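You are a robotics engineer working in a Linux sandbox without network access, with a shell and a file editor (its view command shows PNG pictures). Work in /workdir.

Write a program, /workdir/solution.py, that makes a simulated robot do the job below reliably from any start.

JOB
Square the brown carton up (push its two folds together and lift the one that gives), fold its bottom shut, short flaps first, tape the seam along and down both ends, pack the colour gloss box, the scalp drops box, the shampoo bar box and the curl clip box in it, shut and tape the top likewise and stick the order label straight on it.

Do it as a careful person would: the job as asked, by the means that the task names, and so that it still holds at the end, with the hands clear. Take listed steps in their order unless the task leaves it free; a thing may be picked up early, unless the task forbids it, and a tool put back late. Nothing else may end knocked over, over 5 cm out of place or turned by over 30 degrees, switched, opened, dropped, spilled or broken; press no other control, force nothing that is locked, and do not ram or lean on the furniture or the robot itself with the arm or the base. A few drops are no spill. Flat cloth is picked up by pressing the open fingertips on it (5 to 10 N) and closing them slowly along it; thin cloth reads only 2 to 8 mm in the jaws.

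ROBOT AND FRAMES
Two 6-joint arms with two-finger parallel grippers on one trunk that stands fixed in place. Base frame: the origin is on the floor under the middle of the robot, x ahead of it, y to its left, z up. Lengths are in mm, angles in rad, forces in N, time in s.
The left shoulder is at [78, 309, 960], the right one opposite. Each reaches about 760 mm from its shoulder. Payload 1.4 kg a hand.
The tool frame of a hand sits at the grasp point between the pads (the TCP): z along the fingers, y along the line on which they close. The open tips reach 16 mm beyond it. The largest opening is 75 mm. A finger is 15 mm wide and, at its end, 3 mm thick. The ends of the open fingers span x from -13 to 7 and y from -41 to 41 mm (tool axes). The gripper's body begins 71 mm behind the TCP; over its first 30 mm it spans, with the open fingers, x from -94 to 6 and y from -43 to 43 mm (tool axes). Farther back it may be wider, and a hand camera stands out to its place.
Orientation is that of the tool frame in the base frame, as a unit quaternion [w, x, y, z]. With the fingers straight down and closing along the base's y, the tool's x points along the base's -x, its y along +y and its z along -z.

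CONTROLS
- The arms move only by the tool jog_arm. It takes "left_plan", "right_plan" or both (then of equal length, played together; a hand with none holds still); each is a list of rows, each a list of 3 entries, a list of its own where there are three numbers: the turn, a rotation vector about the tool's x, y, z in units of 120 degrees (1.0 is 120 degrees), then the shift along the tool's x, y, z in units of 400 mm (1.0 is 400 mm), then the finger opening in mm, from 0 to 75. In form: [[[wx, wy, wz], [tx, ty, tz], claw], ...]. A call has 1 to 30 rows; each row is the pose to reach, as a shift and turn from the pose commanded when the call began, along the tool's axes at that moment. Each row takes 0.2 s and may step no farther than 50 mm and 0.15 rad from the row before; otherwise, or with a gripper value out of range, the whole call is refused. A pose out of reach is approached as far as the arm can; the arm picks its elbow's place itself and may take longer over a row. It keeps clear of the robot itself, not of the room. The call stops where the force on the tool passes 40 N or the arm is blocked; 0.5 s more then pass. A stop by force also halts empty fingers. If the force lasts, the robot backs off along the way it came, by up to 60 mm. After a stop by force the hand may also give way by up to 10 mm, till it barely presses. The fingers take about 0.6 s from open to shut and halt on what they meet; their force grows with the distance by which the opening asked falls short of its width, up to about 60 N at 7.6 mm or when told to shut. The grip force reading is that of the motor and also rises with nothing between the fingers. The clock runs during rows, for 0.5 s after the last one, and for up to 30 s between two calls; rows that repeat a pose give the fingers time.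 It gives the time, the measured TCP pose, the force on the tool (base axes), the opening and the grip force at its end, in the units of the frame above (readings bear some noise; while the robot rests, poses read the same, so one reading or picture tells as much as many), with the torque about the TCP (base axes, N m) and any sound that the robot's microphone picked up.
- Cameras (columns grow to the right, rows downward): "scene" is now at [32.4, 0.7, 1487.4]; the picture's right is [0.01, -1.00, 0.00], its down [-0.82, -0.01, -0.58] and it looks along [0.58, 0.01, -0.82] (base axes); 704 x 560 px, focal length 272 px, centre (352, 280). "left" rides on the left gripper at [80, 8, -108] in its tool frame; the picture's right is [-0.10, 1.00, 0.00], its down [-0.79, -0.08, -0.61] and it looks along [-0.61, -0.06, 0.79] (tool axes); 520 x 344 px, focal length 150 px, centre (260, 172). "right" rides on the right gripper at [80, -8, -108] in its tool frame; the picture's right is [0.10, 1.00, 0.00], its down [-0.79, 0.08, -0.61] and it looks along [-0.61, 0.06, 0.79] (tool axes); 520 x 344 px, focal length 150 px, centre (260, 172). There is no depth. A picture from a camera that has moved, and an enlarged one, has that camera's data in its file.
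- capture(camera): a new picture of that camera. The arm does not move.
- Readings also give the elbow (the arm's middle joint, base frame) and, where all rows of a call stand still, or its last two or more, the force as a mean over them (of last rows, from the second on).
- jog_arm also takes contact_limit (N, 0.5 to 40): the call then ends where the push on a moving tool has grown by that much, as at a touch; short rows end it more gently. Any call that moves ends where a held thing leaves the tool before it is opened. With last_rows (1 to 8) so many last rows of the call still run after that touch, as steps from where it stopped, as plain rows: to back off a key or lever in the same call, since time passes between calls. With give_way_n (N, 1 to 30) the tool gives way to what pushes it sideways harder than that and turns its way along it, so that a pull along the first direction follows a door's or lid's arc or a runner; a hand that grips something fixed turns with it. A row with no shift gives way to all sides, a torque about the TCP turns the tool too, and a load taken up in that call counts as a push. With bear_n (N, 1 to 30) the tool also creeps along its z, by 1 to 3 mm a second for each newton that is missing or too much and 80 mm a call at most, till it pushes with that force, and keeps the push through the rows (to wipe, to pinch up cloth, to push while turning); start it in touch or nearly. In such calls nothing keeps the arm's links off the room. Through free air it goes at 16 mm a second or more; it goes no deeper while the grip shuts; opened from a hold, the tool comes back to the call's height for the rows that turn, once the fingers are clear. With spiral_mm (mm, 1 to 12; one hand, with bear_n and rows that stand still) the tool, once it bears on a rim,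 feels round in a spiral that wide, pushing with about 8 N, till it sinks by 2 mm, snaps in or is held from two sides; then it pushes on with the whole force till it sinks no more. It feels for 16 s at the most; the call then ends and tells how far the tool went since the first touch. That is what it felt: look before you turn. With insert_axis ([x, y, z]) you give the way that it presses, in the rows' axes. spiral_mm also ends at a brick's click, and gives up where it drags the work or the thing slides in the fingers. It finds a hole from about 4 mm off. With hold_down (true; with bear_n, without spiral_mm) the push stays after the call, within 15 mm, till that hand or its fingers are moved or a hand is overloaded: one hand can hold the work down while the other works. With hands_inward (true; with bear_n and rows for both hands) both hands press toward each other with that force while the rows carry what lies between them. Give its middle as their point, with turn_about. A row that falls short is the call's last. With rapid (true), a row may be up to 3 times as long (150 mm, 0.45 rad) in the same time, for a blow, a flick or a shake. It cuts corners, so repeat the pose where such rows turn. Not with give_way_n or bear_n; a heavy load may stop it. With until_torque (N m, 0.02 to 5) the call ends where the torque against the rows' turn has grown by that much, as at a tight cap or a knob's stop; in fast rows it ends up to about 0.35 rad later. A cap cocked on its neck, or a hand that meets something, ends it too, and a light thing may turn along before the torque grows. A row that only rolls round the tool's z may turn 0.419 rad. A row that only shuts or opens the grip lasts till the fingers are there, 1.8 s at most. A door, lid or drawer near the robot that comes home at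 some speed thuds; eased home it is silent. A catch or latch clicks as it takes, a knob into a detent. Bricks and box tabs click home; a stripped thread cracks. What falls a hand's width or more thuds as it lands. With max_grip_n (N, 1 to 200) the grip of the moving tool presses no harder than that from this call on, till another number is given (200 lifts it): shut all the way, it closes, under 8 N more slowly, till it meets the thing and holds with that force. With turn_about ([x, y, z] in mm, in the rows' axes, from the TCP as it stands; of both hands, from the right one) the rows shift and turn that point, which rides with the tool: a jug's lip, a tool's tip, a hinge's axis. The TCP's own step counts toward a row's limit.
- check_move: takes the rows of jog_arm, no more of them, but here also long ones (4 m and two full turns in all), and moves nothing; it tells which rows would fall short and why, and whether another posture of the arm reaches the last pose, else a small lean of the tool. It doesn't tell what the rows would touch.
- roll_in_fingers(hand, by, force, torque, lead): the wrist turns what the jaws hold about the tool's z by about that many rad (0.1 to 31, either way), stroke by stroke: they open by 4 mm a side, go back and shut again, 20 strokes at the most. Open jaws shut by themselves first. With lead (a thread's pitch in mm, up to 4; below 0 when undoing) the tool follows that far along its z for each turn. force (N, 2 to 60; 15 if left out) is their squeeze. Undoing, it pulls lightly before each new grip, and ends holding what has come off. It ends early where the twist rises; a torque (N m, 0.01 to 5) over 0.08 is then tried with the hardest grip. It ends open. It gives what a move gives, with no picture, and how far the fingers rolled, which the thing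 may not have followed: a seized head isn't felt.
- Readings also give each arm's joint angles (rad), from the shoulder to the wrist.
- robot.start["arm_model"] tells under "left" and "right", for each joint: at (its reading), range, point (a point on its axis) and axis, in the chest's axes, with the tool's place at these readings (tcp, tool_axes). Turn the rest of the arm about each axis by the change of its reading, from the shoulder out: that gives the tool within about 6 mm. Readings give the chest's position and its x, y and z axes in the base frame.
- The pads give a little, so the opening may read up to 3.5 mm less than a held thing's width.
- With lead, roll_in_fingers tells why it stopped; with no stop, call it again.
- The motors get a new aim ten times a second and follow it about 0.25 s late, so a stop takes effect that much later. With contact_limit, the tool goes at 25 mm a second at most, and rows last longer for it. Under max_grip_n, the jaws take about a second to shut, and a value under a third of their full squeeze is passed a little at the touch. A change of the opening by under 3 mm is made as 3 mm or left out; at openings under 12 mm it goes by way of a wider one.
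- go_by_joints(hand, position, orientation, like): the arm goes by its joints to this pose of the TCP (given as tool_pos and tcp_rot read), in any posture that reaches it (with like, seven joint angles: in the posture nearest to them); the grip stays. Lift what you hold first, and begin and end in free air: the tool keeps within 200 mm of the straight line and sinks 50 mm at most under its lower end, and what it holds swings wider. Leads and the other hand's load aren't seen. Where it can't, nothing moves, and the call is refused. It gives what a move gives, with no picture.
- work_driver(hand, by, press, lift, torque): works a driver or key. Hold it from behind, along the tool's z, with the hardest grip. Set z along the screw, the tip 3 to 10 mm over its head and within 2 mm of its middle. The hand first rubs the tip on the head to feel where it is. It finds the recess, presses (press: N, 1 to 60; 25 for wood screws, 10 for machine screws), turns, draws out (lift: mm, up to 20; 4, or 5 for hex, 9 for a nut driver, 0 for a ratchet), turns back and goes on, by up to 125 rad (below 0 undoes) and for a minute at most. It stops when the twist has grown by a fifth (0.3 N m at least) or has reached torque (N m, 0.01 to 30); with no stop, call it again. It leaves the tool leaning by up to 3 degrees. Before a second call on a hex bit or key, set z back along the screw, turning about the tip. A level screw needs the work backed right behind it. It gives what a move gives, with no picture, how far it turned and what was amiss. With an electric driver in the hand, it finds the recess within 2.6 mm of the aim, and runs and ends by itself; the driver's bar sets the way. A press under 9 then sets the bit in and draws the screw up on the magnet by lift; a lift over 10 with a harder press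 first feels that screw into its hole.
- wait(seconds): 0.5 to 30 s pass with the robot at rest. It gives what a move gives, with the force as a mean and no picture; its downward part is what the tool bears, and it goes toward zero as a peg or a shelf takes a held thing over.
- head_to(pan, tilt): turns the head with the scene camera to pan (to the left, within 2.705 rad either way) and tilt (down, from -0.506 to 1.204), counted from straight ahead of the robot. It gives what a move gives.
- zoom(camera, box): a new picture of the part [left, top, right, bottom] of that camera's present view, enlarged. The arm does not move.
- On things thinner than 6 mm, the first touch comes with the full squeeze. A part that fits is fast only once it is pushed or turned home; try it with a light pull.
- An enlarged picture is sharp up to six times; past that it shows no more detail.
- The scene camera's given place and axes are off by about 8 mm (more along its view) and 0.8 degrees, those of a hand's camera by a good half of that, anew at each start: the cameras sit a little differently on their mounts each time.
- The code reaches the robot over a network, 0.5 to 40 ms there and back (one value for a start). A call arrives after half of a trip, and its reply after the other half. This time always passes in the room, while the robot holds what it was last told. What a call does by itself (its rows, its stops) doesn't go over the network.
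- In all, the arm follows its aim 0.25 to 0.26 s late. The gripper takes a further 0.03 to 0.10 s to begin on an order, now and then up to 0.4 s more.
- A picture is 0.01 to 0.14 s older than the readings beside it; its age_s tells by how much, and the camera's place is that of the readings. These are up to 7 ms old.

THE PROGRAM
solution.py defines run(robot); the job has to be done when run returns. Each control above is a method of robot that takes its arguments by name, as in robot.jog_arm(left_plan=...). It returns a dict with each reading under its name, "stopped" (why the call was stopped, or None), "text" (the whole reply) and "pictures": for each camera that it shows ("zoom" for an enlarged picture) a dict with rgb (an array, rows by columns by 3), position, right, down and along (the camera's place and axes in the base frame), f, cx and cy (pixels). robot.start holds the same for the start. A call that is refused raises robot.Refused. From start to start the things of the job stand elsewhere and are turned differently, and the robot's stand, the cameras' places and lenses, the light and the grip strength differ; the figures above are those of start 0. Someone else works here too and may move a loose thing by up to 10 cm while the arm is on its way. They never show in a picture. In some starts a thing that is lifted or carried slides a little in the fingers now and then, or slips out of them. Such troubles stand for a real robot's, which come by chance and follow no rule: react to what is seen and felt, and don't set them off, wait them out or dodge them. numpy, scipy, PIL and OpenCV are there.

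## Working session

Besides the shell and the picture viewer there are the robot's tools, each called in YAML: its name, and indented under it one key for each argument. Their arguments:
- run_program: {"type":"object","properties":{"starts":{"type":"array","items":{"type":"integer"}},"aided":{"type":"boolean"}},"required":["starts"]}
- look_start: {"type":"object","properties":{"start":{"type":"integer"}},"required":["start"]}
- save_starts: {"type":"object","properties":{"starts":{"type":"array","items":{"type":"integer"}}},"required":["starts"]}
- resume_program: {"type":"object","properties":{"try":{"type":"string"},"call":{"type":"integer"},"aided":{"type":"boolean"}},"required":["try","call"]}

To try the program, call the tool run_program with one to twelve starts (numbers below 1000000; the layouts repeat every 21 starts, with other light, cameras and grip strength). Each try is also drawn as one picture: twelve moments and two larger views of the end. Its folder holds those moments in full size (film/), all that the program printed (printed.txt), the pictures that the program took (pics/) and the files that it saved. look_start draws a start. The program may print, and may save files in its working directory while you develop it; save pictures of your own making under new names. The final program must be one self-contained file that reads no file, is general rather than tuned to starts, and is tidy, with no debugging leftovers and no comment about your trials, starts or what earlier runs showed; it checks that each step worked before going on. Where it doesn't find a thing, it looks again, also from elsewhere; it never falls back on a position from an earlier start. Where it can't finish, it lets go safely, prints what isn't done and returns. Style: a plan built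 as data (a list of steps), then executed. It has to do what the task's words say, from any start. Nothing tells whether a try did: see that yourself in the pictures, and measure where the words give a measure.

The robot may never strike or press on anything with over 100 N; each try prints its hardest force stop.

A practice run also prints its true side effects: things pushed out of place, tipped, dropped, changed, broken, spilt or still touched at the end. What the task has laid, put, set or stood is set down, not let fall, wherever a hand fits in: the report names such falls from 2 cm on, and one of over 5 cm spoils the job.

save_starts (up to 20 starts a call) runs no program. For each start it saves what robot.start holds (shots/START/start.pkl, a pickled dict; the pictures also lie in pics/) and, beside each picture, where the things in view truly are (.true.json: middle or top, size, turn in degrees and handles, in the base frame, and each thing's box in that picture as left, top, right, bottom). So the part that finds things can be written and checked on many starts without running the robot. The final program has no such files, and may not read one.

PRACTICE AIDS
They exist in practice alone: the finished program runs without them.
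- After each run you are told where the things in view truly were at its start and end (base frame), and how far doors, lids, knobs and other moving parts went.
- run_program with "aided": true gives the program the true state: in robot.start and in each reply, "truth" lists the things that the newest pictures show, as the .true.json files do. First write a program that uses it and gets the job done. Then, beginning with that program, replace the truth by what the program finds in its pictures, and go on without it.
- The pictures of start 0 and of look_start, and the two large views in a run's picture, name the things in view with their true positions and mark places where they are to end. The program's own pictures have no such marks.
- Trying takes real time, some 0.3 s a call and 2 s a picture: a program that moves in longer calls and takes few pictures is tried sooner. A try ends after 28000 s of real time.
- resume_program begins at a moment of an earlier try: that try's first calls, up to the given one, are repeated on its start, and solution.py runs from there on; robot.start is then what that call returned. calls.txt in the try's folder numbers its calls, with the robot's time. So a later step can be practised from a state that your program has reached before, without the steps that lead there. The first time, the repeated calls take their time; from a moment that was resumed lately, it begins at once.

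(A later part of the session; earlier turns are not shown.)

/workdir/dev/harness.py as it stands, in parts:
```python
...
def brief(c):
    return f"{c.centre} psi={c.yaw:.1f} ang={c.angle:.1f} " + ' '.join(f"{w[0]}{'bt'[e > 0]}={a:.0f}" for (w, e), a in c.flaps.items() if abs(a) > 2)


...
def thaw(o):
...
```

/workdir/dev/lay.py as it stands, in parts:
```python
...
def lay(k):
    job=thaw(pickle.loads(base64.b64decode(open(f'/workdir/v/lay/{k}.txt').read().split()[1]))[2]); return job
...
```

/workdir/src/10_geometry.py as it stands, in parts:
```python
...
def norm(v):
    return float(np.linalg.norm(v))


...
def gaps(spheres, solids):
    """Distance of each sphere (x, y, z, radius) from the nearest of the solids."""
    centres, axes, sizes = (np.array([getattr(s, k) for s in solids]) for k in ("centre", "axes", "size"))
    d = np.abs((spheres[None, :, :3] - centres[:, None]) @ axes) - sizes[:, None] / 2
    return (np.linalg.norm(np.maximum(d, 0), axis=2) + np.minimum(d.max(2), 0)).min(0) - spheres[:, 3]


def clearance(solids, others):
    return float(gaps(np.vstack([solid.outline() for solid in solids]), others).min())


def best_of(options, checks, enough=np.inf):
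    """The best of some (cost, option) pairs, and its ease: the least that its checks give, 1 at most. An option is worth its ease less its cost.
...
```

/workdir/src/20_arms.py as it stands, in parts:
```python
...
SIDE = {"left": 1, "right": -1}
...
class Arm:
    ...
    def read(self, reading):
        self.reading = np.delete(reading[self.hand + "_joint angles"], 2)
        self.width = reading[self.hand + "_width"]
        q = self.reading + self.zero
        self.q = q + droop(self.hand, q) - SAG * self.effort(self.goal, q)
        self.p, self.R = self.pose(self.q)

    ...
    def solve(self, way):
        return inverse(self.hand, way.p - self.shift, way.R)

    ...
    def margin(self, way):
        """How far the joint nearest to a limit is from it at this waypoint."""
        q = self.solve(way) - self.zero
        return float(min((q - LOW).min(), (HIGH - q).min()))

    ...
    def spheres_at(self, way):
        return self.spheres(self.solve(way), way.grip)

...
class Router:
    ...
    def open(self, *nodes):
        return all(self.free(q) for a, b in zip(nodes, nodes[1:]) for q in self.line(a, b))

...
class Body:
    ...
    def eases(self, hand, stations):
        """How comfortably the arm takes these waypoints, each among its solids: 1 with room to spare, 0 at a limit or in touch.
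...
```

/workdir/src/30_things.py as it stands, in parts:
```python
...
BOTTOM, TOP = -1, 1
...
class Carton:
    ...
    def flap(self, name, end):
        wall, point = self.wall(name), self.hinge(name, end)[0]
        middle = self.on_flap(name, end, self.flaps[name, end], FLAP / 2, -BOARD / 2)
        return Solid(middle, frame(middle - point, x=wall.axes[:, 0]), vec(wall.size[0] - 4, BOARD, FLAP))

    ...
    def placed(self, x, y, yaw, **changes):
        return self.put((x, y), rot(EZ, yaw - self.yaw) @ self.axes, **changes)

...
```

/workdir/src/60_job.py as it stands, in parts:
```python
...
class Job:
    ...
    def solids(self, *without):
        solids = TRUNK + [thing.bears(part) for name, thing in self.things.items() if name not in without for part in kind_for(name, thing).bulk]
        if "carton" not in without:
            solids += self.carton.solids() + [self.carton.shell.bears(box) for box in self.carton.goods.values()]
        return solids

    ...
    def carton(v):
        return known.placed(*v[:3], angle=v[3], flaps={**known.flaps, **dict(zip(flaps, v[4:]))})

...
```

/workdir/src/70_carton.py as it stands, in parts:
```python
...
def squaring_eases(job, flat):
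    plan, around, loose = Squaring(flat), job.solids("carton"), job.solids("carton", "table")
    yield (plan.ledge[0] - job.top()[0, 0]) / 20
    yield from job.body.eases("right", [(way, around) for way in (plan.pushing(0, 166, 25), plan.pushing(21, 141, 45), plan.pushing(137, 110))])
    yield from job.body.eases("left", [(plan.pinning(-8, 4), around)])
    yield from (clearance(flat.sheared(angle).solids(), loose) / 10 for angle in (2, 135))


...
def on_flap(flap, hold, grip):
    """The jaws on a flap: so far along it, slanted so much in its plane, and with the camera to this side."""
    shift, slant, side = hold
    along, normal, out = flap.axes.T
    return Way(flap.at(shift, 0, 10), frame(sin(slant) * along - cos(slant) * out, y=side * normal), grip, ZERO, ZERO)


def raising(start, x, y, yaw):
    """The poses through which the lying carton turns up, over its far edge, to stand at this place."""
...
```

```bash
_measure = measure
def measure(job, *a, **k):
    was = job.carton; SCORES.clear()
    try: c = _measure(job, *a, **k)
    except Failed: log('  unseen', SCORES); see(job, snap=False); raise
    log(f"  seen #{job.body.robot.n} {brief(c)} s={SCORES} moved={c.centre[:2] - was.centre[:2]} {wrap(c.yaw - was.yaw):.1f}")
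    see(job, snap=False)
    return c


def seat_truth(job, seat):
    t = truth_of(job, job.held.name)
    if t: log('      true', t, 'est', job.body.arms[job.held.hand].tool.bears(seat).centre, 'was', job.body.arms[job.held.hand].tool.bears(job.held.seat).centre)
''')
s=s.replace('''        try:
            step(job, *args)
        except Exception:
            log(traceback.format_exc()[-900:]); print('failed in', name); return
''','''        try:
            attempt(job, step, args) if g.get('RETRY') else step(job, *args)
        except Exception:
            log(traceback.format_exc()[-700:]); print('failed in', name); return
''')
open(p,'w').write(s)
E
cat > dev/x21.py <<'E'
STEPS=[('survey',survey),('room',make_room),('square',square_up),('stand',stand_up),('short',fold_short,BOTTOM),('long',fold_long,BOTTOM),
 ('tape1',tape,BOTTOM),('tape2',tape,BOTTOM),('upright',turn_upright)]+[(n.split()[0],pack,n) for n in BOXES]+[('gunback',return_gun)]
E
cat > dev/fake.py <<'E'
"""Dry run of solution.py on a perfect robot from the surveyed layouts: fake.py K [last step]"""
import sys, pickle, os, json, types, numpy as np
k = sys.argv[1]; os.makedirs(f'/tmp/fake/{k}', exist_ok=True); os.chdir(f'/tmp/fake/{k}')
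if os.path.exists('out.txt'): os.remove('out.txt')
M = types.ModuleType('solution'); sys.modules['solution'] = M; G = M.__dict__
exec(compile(open('/workdir/solution.py').read(), 'solution.py', 'exec'), G)
class Fake:
    class Refused(Exception): pass
    start = {}; t = 0
    def reply(s):
        out = dict(t=round(s.t, 1), stopped=None, text='')
        for h, a in s.job.body.arms.items():
            q = a.solve(a.goal); q = np.clip(q - a.zero - M.droop(h, q) + M.SAG * a.effort(a.goal, q), M.LOW, M.HIGH)
            out.update({h + '_joint angles': np.insert(q, 2, 0), h + '_width': s.width(h, a), h + '_force': [0, 0, 0]})
        return out
    def width(s, h, a):
        if a.goal.grip: a.had = None; return a.goal.grip
        if getattr(a, 'had', None): return a.had
        if a.width > 15:
            for n, t in s.job.things.items():
                if n in M.BOXES and np.linalg.norm(t.centre - a.goal.p) < 55: a.had = t.size[0]; return a.had
                if n == M.GUN and np.linalg.norm(t.centre - a.goal.p) < 90: a.had = 21.8; return 21.8
            if np.linalg.norm(s.job.carton.flap('back', -1).centre - a.goal.p) < 60: a.had = 3; return 3
        return 0.0
    def jog_arm(s, **k): s.t += 0.5 + 0.2 * len(k.get('left_plan') or k.get('right_plan')); return s.reply()
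    def wait(s, seconds): s.t += seconds; return s.reply()
    def go_by_joints(s, **k): s.t += 0.7; return s.reply()
f = Fake()
_thaw = M.thaw
def thaw(o):
    x = _thaw(o)
    if isinstance(x, M.Job):
        f.job = x
        for a, v in dict(spot=None, lane=None, gun_home=None, taped=set()).items(): vars(x).setdefault(a, v)
        vars(x.carton).setdefault('goods', {})
    return x
M.thaw = thaw
M.Eyes.look = lambda *a, **k: None
def measure(job, *guesses, movable=tuple(M.SIDE), **k):
    c = job.carton
    for key, a in c.flaps.items():
        if key[0] in M.SHORT and 78 < a < 84: c.flaps[key] = 85
    M.clear_picture(job, c.solids(), 500, movable); return c
def find(job, name):
    M.clear_picture(job, M.kind_for(name, job.things[name]).parts(M.place_of(job.things[name])), 300); return job.things[name]
M.measure, M.find = measure, find
M.seen_from = lambda job, hand, name, thing: thing
M.reseat = M.peek = M.see = lambda *a, **k: None
M.Arm.learn = lambda *a: None
for name in ('wall_taped', 'label_pose'):
    if 'FAKE_' + name in G: G[name] = G['FAKE_' + name]
if len(sys.argv) > 3: M.STATE = open(f'state_{sys.argv[3]}.txt').read().split()[1]
else: M.STATE = open(f'/workdir/v/lay/{k}.txt').read().split()[1]
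if len(sys.argv) > 2 and sys.argv[2] != '-': M.STEPS = M.STEPS[:[s[0] for s in M.STEPS].index(sys.argv[2]) + 1]
M.RETRY = False
M.run(f)
E
dev/mk.sh dev/x21.py; export OMP_NUM_THREADS=1; time python3 dev/fake.py 12; grep -vE "^  [a-z]+ #" /tmp/fake/12/out.txt | cut -c1-200
```

```text
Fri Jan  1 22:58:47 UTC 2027
failed in stand
spot [ 420. -150.] lane 65.65723362144982
carry shampoo bar box left [ 0.  0. 14.] [0.0, 0.0, -1.0] [305.8  83.4 -52.8] -> [435.  335.7  95.4]
== room done #18 t=34.2 cpu=2.0
lay [ 437.7 -219.3   89.6] -> [ 407.7 -219.3   75. ] 0.6
aim 1.0 [('l', 1.0, [0.16, -0.13, -0.98], [0.86, 0.5, 0.07]), ('r', 1.0, [0.0, 0.0, -1.0], [-1.0, 0.0, 0.0])]
== square done #49 t=109.2 cpu=11.1
Traceback (most recent call last):
  File "solution.py", line 2282, in run
    attempt(job, step, args) if g.get('RETRY') else step(job, *args)
                                                    ~~~~^^^^^^^^^^^^
  File "solution.py", line 1777, in stand_up
    hand, hold, course, _, _ = feasible(found, "stand the carton up")
                               ~~~~~~~~^^^^^^^^^^^^^^^^^^^^^^^^^^^^^^
  File "solution.py", line 1231, in feasible
    raise Failed(f"no way to {what}")
solution.Failed: no way to stand the carton up

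real	0m19.170s
user	0m19.006s
sys	0m0.064s
```

```bash
cd /workdir && cat >> dev/lay.py <<'E'
def fk(k,step):
    return thaw(pickle.loads(base64.b64decode(open(f'/tmp/fake/{k}/state_{step}.txt').read().split()[1]))[2])
E
cat > /tmp/m3.py <<'E'
__name__='x'; exec(open('/workdir/dev/lay.py').read())
M.log=lambda *a:None
job=fk(12,'room'); print(np.array(list(squaring_eases(job,job.carton))).round(2).tolist())
job=fk(12,'square'); start=job.carton; key=('back',BOTTOM); print(brief(start))
around, loose = job.solids("carton"), job.solids("carton", "table")
for spot in ((420,-150,105),(450,-150,105),(450,-200,105)):
    course=raising(start,*spot)
    print([round(clearance(t.solids(),loose)) for t in course])
    among = [(there.flap(*key), around + [s for s in there.solids() if norm(s.centre - there.flap(*key).centre) > 1]) for there in course]
    R=[]
    for hand, shift, slant, side in product(SIDE, (0, -25, 25, -50, 50), range(-60, 61, 5), (1, -1)):
        e=np.array(list(job.body.eases(hand, [(on_flap(flap, (shift,slant,side), 50 if k in (0, 5) else 4), solids) for k, (flap, solids) in enumerate(among)])))
        R.append((e.min().round(2),hand,shift,slant,side,e.round(1).tolist()))
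    for r in sorted(R,reverse=True)[:3]: print(*r)
E
OMP_NUM_THREADS=1 python3 /tmp/m3.py; grep -h "^hold\|^spot" runs/03[4-6]*/out.txt
```

```text
[3.46, 1.76, 0.54, 2.53, 0.2, 1.11, 4.3, 3.76, 0.62, 5.93, -0.58]
[ 426.4 -149.4  818.5] psi=75.0 ang=88.0 
[83, 79, 68, 56, 76, 93]
0.02 left 50 60 1 [0.5, 1.9, 3.1, 3.1, 1.6, 0.6, 0.0, 0.4, 0.4, 0.4, 0.4, 0.4]
-0.05 left -25 60 1 [-0.0, 1.5, 3.0, 4.2, 3.4, 3.0, 0.3, 0.3, 0.3, 0.3, 0.3, 0.3]
-0.07 left -25 55 1 [-0.1, 1.6, 3.0, 4.2, 3.0, 2.5, 0.0, 0.5, 0.5, 0.5, 0.5, 0.5]
[83, 78, 65, 50, 54, 74]
-0.05 left -25 60 1 [-0.0, 1.6, 3.0, 4.1, 2.8, 2.2, 0.3, 0.3, 0.3, 0.3, 0.3, 0.3]
-0.07 left -25 55 1 [-0.1, 1.6, 3.0, 3.9, 2.3, 1.5, 0.0, 0.5, 0.5, 0.5, 0.5, 0.5]
-0.09 left 0 60 1 [0.1, 1.7, 3.0, 3.7, 2.3, 1.5, -0.1, -0.1, -0.1, -0.1, -0.1, -0.1]
[83, 83, 85, 87, 98, 113]
-0.05 left -25 60 1 [-0.0, 1.6, 3.0, 3.5, 1.9, 1.0, 0.3, 0.3, 0.3, 0.3, 0.3, 0.3]
-0.21 left -50 60 1 [-0.2, 1.5, 2.9, 4.0, 2.5, 1.9, 0.4, 0.4, 0.4, 0.4, 0.4, 0.4]
-0.24 left -50 55 1 [-0.2, 1.5, 3.0, 3.7, 2.0, 1.1, 0.1, 0.6, 0.6, 0.6, 0.6, 0.6]
spot (-30, -10, 75) 0.51
hold left [-50, 50, 1] 0.59
```

```bash
cd /workdir && cat > /tmp/m3.py <<'E'
__name__='x'; exec(open('/workdir/dev/lay.py').read())
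M.log=lambda *a:None
job=fk(12,'square'); start=job.carton; key=('back',BOTTOM); a=job.body.left
around= job.solids("carton")
course=raising(start,450,-150,105)
for hold in ((-50,50,1),(-25,60,1),(50,60,1),(0,30,1),(0,30,-1)):
  print(hold)
  for k,t in enumerate(course):
    w=on_flap(t.flap(*key),hold,50 if k in (0,5) else 4); S=around+[s for s in t.solids() if norm(s.centre - t.flap(*key).centre) > 1]
    sp=a.spheres_at(w); g=gaps(sp,S); i=16+g[16:].argmin(); j=int(np.argmin([gaps(sp[i:i+1],[s])[0] for s in S]))
    if k in (0,3,5): print('  ',k,a.solve(w).round(2).tolist(),round(a.margin(w),2),round(g[6:16].min()),round(g[i]),i,j-len(around))
# squaring map
job=fk(12,'room'); job.things={n:t for n,t in job.things.items() if n=='table'}
for yaw in (75,90,105):
  print('yaw',yaw,list(range(-330,-119,35)))
  for x in range(380,581,40):
    row=[]
    for y in range(-330,-119,35):
        e=np.array(list(squaring_eases(job,job.carton.placed(x,y,yaw)))[1:-2]); 
        row.append(f"{e[[0,1,2,6]].min():5.1f}/{e[[0,1,2,6]].argmin()}")
    print(x,*row, e.round(1).tolist())
E
OMP_NUM_THREADS=1 python3 /tmp/m3.py
```

```text
(-50, 50, 1)
   0 [0.9, 0.83, 2.44, -1.7, 1.34, -1.57] -0.07 15 -4 30 -13
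   3 [0.8, 0.44, 1.49, 0.21, 1.43, -0.83] 1.19 14 20 22 9
   5 [0.57, 0.94, 0.75, 0.73, 1.03, -0.53] 0.45 15 20 22 9
(-25, 60, 1)
   0 [0.87, 0.84, 2.37, -1.64, 1.13, -1.57] -0.01 28 8 29 9
   3 [0.78, 0.47, 1.54, 0.01, 1.28, -0.81] 1.22 27 8 29 9
   5 [0.58, 0.88, 0.97, 0.38, 0.95, -0.42] 0.67 28 8 29 9
(50, 60, 1)
   0 [1.03, 0.89, 2.16, -1.48, 1.29, -1.57] 0.15 64 1 30 -13
   3 [0.86, 0.73, 1.12, 0.15, 1.36, -0.78] 0.82 59 9 27 9
   5 [0.66, 1.28, 0.05, 0.68, 1.02, -0.36] -0.25 101 9 27 9
(0, 30, 1)
   0 [1.17, 0.88, 2.2, -1.51, 1.95, -1.57] 0.11 72 -14 30 -13
   3 [0.93, 1.08, 0.23, 1.07, 1.78, -0.73] -0.07 72 16 27 9
   5 [0.69, 1.19, -0.65, 1.27, 1.28, -0.55] -0.95 218 105 35 -13
(0, 30, -1)
   0 [0.93, 0.85, 2.31, -1.59, 1.72, 1.57] 0.04 16 -8 18 9
   3 [0.81, 0.61, 1.24, 0.52, 1.7, 2.32] -0.27 15 -8 18 9
   5 [0.61, 1.23, 0.05, 1.26, 1.24, 2.51] -0.46 40 36 18 9
yaw 75 [-330, -295, -260, -225, -190, -155, -120]
380   0.7/1   1.2/1   1.6/1   1.9/2   1.8/2   1.8/2   1.9/2 [2.8, 2.4, 1.9, 2.1, 2.2, 3.3, 2.2, -0.2]
420   0.5/1   1.0/1   1.5/1   1.9/1   2.3/1   2.4/2   2.4/1 [3.3, 2.4, 2.5, 2.5, 3.3, 4.3, 2.5, 1.0]
460   0.1/1   0.7/1   1.3/1   1.7/1   2.2/1   2.4/1   2.4/1 [3.4, 2.4, 3.1, 2.5, 3.3, 4.3, 2.8, 2.1]
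500  -0.7/1   0.3/1   0.9/1   1.5/1   1.9/1   2.4/1   2.4/1 [3.1, 2.4, 3.5, 2.5, 3.3, 4.3, 3.2, 2.1]
540  -1.4/1  -0.7/1   0.3/1   1.1/1   1.6/1   2.1/1   2.4/1 [2.7, 2.4, 3.4, 2.5, 3.3, 4.3, 3.7, 2.1]
580  -2.4/1  -1.7/1  -1.0/1  -0.4/1   1.0/1   1.6/1   2.1/1 [2.2, 2.1, 3.4, 2.5, 3.3, 4.3, 3.6, 2.1]
yaw 90 [-330, -295, -260, -225, -190, -155, -120]
380  -0.6/1   0.1/1   0.5/1   1.0/1   1.4/1   1.7/1   2.1/1 [3.0, 2.1, 2.3, 2.5, 3.3, 3.5, 2.9, -1.1]
420  -1.2/1  -0.6/1   0.1/1   0.6/1   1.1/1   1.5/1   1.9/1 [2.7, 1.9, 2.9, 2.5, 3.3, 4.3, 3.1, 0.2]
460  -1.8/1  -1.0/1  -0.9/1   0.1/1   0.6/1   1.1/1   1.5/1 [2.3, 1.5, 2.9, 2.5, 3.3, 4.3, 3.4, 1.3]
500  -2.8/1  -2.1/1  -1.4/1  -0.8/1  -0.5/1   0.4/1   1.0/1 [1.8, 1.0, 2.9, 2.5, 3.3, 4.3, 3.7, 2.1]
540  -3.9/1  -3.2/1  -2.6/1  -2.0/1  -1.4/1  -0.9/1  -0.5/1 [0.6, -0.5, 2.9, 2.5, 2.9, 4.3, 4.1, 2.1]
580  -4.9/1  -4.3/1  -3.7/1  -3.1/1  -2.6/1  -2.2/1  -1.8/1 [-1.3, -1.8, 2.8, 2.8, 2.9, 4.3, 3.9, 2.1]
yaw 105 [-330, -295, -260, -225, -190, -155, -120]
380  -2.2/3  -1.4/1  -1.0/1  -0.3/1   0.2/1   0.6/1   0.9/1 [2.1, 0.9, 2.6, 2.5, 3.3, 3.9, 3.1, -1.2]
420  -2.5/1  -1.9/1  -1.3/1  -1.2/1  -1.0/1  -0.1/1   0.3/1 [1.6, 0.3, 2.5, 2.5, 3.3, 4.3, 3.3, -0.1]
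460  -3.6/1  -3.0/1  -2.4/1  -1.9/1  -1.4/1  -1.0/1  -0.7/1 [0.7, -0.7, 2.5, 2.5, 2.9, 4.3, 3.4, 0.9]
500  -4.7/1  -4.1/1  -3.6/1  -3.1/1  -2.6/1  -2.3/1  -1.9/1 [-1.2, -1.9, 2.5, 2.9, 2.9, 4.3, 3.5, 2.1]
540  -5.9/1  -5.3/1  -4.8/1  -4.3/1  -3.9/1  -3.5/1  -3.2/1 [-2.5, -3.2, 2.5, 2.9, 2.9, 4.3, 3.6, 2.1]
580  -7.0/1  -6.5/1  -6.0/1  -5.6/1  -5.2/1  -4.8/1  -4.5/1 [-3.8, -4.5, 1.9, 2.9, 2.9, 4.3, 3.4, 2.1]
```

```bash
cd /workdir && cat > /tmp/m3.py <<'E'
__name__='x'; exec(open('/workdir/dev/lay.py').read())
M.log=lambda *a:None
job=fk(12,'square'); job.things={n:t for n,t in job.things.items() if n=='table'}; key=('back',BOTTOM); around= job.solids("carton")
for gx in ((420,) if sys.argv[1]=='0' else (474,)):
 for yaw in (70,85,100):
  print('goal',gx,'yaw',yaw,list(range(-230,-69,40)))
  for x in range(420,581,40):
    row=[]
    for y in range(-230,-69,40):
        course=raising(job.carton.placed(x,y,yaw),gx,-150,105)
        among = [(there.flap(*key), around + [s for s in there.solids() if norm(s.centre - there.flap(*key).centre) > 1]) for there in course]
        o,e=best_of([(0,o) for o in product(SIDE,(0,-25,25,-50,50,-70,70),range(-60,61,5),(1,-1))],lambda o:job.body.eases(o[0],[(on_flap(f,o[1:],50 if k in (0,5) else 4),s) for k,(f,s) in enumerate(among)]))
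        row.append(f"{e:4.1f}{o[0][0]}{o[1]:3d},{o[2]:3d},{o[3]:2d}")
    print(x,*row,sep=' | ')
E
export OMP_NUM_THREADS=1; python3 /tmp/m3.py 0 > /tmp/a & python3 /tmp/m3.py 1 >/tmp/b; wait; cat /tmp/a /tmp/b
```

```text
goal 420 yaw 70 [-230, -190, -150, -110, -70]
420 |  0.5l-25, 55, 1 |  0.3l-25, 60, 1 |  0.1l 50, 60, 1 | -0.0l 50, 60, 1 | -0.4l 50, 60, 1
460 |  0.8l-25, 45, 1 |  0.5l-25, 50, 1 |  0.4l 50, 60, 1 |  0.3l 50, 60, 1 |  0.1r-70,-15,-1
500 |  1.0l-50, 45, 1 |  0.8l-25, 45, 1 |  0.5l-25, 50, 1 |  0.4l 50, 60, 1 |  0.3r-70,-25,-1
540 |  1.0l-50, 45, 1 |  1.0l-50, 45, 1 |  0.8l-25, 45, 1 |  0.6l-50, 55, 1 |  0.4r-70,-25,-1
580 |  1.0l-50, 45, 1 |  1.0l-50, 45, 1 |  1.0l-50, 45, 1 |  0.8l-50, 45, 1 |  0.7l-25, 50, 1
goal 420 yaw 85 [-230, -190, -150, -110, -70]
420 | -0.3l-25, 60, 1 | -0.4l  0, 60, 1 | -0.4l 50, 60, 1 | -0.5l 50, 60, 1 | -0.5l 50, 60, 1
460 |  0.4l-50, 55, 1 |  0.4l 50, 60, 1 |  0.4l 50, 60, 1 |  0.4l 50, 60, 1 |  0.2l 50, 60, 1
500 |  1.0l-50, 45, 1 |  0.8l-25, 45, 1 |  0.6l-25, 45, 1 |  0.4l 50, 60, 1 |  0.4l 50, 60, 1
540 |  1.0l-50, 45, 1 |  1.0l-50, 45, 1 |  0.8l-25, 45, 1 |  0.6l-25, 45, 1 |  0.4l 50, 60, 1
580 |  1.0l-50, 45, 1 |  1.0l-50, 45, 1 |  1.0l-50, 45, 1 |  0.8l-25, 45, 1 |  0.6l-25, 50, 1
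goal 420 yaw 100 [-230, -190, -150, -110, -70]
420 | -0.5l 50, 60, 1 | -0.5l 50, 60, 1 | -0.5l 50, 60, 1 | -0.5l 50, 60, 1 | -0.6l 50, 60, 1
460 |  0.3l 50, 60, 1 |  0.3l 50, 60, 1 |  0.2l 50, 60, 1 |  0.1l 50, 60, 1 |  0.0l 50, 60, 1
500 |  0.6l-25, 50, 1 |  0.5l-25, 50, 1 |  0.5l-25, 55, 1 |  0.5l-25, 55, 1 |  0.4l 50, 60, 1
540 |  1.0l-50, 45, 1 |  1.0l-50, 45, 1 |  1.0l-50, 45, 1 |  0.8l-25, 45, 1 |  0.6l-25, 45, 1
580 |  1.0l-50, 45, 1 |  1.0l-50, 45, 1 |  1.0l-50, 45, 1 |  1.0l-50, 45, 1 |  0.8l-25, 45, 1
goal 474 yaw 70 [-230, -190, -150, -110, -70]
420 |  0.4l-50, 55, 1 |  0.3l-25, 60, 1 | -0.1l-25, 60, 1 | -0.3l  0, 60, 1 | -0.6l  0, 60, 1
460 |  0.6l-50, 55, 1 |  0.4l-50, 55, 1 |  0.2l-25, 60, 1 | -0.0l-25, 60, 1 | -0.3l  0, 60, 1
500 |  0.6l-50, 55, 1 |  0.6l-50, 55, 1 |  0.4l-50, 55, 1 |  0.3l-25, 60, 1 |  0.1l-25, 60, 1
540 |  0.6l-50, 55, 1 |  0.6l-50, 55, 1 |  0.6l-50, 55, 1 |  0.6l-50, 55, 1 |  0.4l-50, 55, 1
580 |  0.6l-50, 55, 1 |  0.6l-50, 55, 1 |  0.6l-50, 55, 1 |  0.6l-50, 55, 1 |  0.6l-50, 55, 1
goal 474 yaw 85 [-230, -190, -150, -110, -70]
420 | -0.3l-25, 60, 1 | -0.4l  0, 60, 1 | -0.4l  0, 60, 1 | -0.5l  0, 60, 1 | -0.6l  0, 60, 1
460 |  0.4l-50, 55, 1 |  0.4l-50, 60, 1 |  0.3l-25, 60, 1 | -0.1l-25, 60, 1 | -0.3l  0, 60, 1
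500 |  0.6l-50, 55, 1 |  0.6l-50, 55, 1 |  0.4l-50, 55, 1 |  0.2l-25, 60, 1 | -0.1l-25, 60, 1
540 |  0.6l-50, 55, 1 |  0.6l-50, 55, 1 |  0.6l-50, 55, 1 |  0.4l-50, 55, 1 |  0.3l-25, 60, 1
580 |  0.6l-50, 55, 1 |  0.6l-50, 55, 1 |  0.6l-50, 55, 1 |  0.6l-50, 55, 1 |  0.5l-50, 55, 1
goal 474 yaw 100 [-230, -190, -150, -110, -70]
420 | -0.6l  0, 60, 1 | -0.6l-50, 60, 1 | -0.6l-50, 55, 1 | -0.6l-50, 55, 1 | -0.6l  0, 60, 1
460 | -0.1l-25, 60, 1 | -0.2l-25, 60, 1 | -0.2l-25, 60, 1 | -0.3l  0, 60, 1 | -0.3l  0, 60, 1
500 |  0.6l-50, 55, 1 |  0.5l-50, 55, 1 |  0.4l-50, 55, 1 |  0.3l-25, 60, 1 |  0.1l-25, 60, 1
540 |  0.6l-50, 55, 1 |  0.6l-50, 55, 1 |  0.6l-50, 55, 1 |  0.5l-50, 55, 1 |  0.3l-25, 60, 1
580 |  0.6l-50, 55, 1 |  0.6l-50, 55, 1 |  0.6l-50, 55, 1 |  0.6l-50, 55, 1 |  0.5l-50, 55, 1
```

```bash
cd /workdir && wc -l src/*.py dev/*.py
```

```text
   183 src/10_geometry.py
   437 src/20_arms.py
    91 src/30_things.py
   208 src/40_eyes.py
   220 src/45_fit.py
   212 src/60_job.py
    71 src/62_survey.py
   218 src/64_carry.py
   275 src/70_carton.py
    98 src/72_flaps.py
    85 src/74_tape.py
    31 src/76_pack.py
    54 dev/cal.py
    35 dev/cal2.py
    61 dev/cal3.py
    27 dev/cal4.py
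    35 dev/cal5.py
    28 dev/cal6.py
    55 dev/cal7.py
   318 dev/core.py
    54 dev/data.py
    50 dev/design.py
    17 dev/e1.py
    21 dev/e10.py
    16 dev/e11.py
    24 dev/e12.py
    24 dev/e13.py
    20 dev/e13b.py
    29 dev/e14.py
    14 dev/e2.py
    23 dev/e3.py
    28 dev/e4.py
    23 dev/e5.py
    29 dev/e6.py
    24 dev/e7.py
    20 dev/e8.py
    34 dev/e9.py
    56 dev/fake.py
    34 dev/fit.py
   188 dev/harness.py
    33 dev/ik.py
     2 dev/imp.py
    23 dev/kin.py
    22 dev/lay.py
    25 dev/layouts.py
   138 dev/lib0.py
     8 dev/mont.py
    21 dev/reach.py
    24 dev/reach2.py
    22 dev/replay.py
    25 dev/vis.py
     1 dev/x0.py
     3 dev/x1.py
    18 dev/x10.py
    24 dev/x11.py
    10 dev/x12.py
    24 dev/x13.py
    38 dev/x14.py
    22 dev/x15.py
     3 dev/x16.py
    11 dev/x17.py
    29 dev/x18.py
    31 dev/x19.py
    23 dev/x2.py
     4 dev/x20.py
     2 dev/x21.py
    27 dev/x3.py
     3 dev/x4.py
     3 dev/x5.py
    14 dev/x6.py
     3 dev/x7.py
    23 dev/x8.py
    42 dev/x9.py
  4171 total
```

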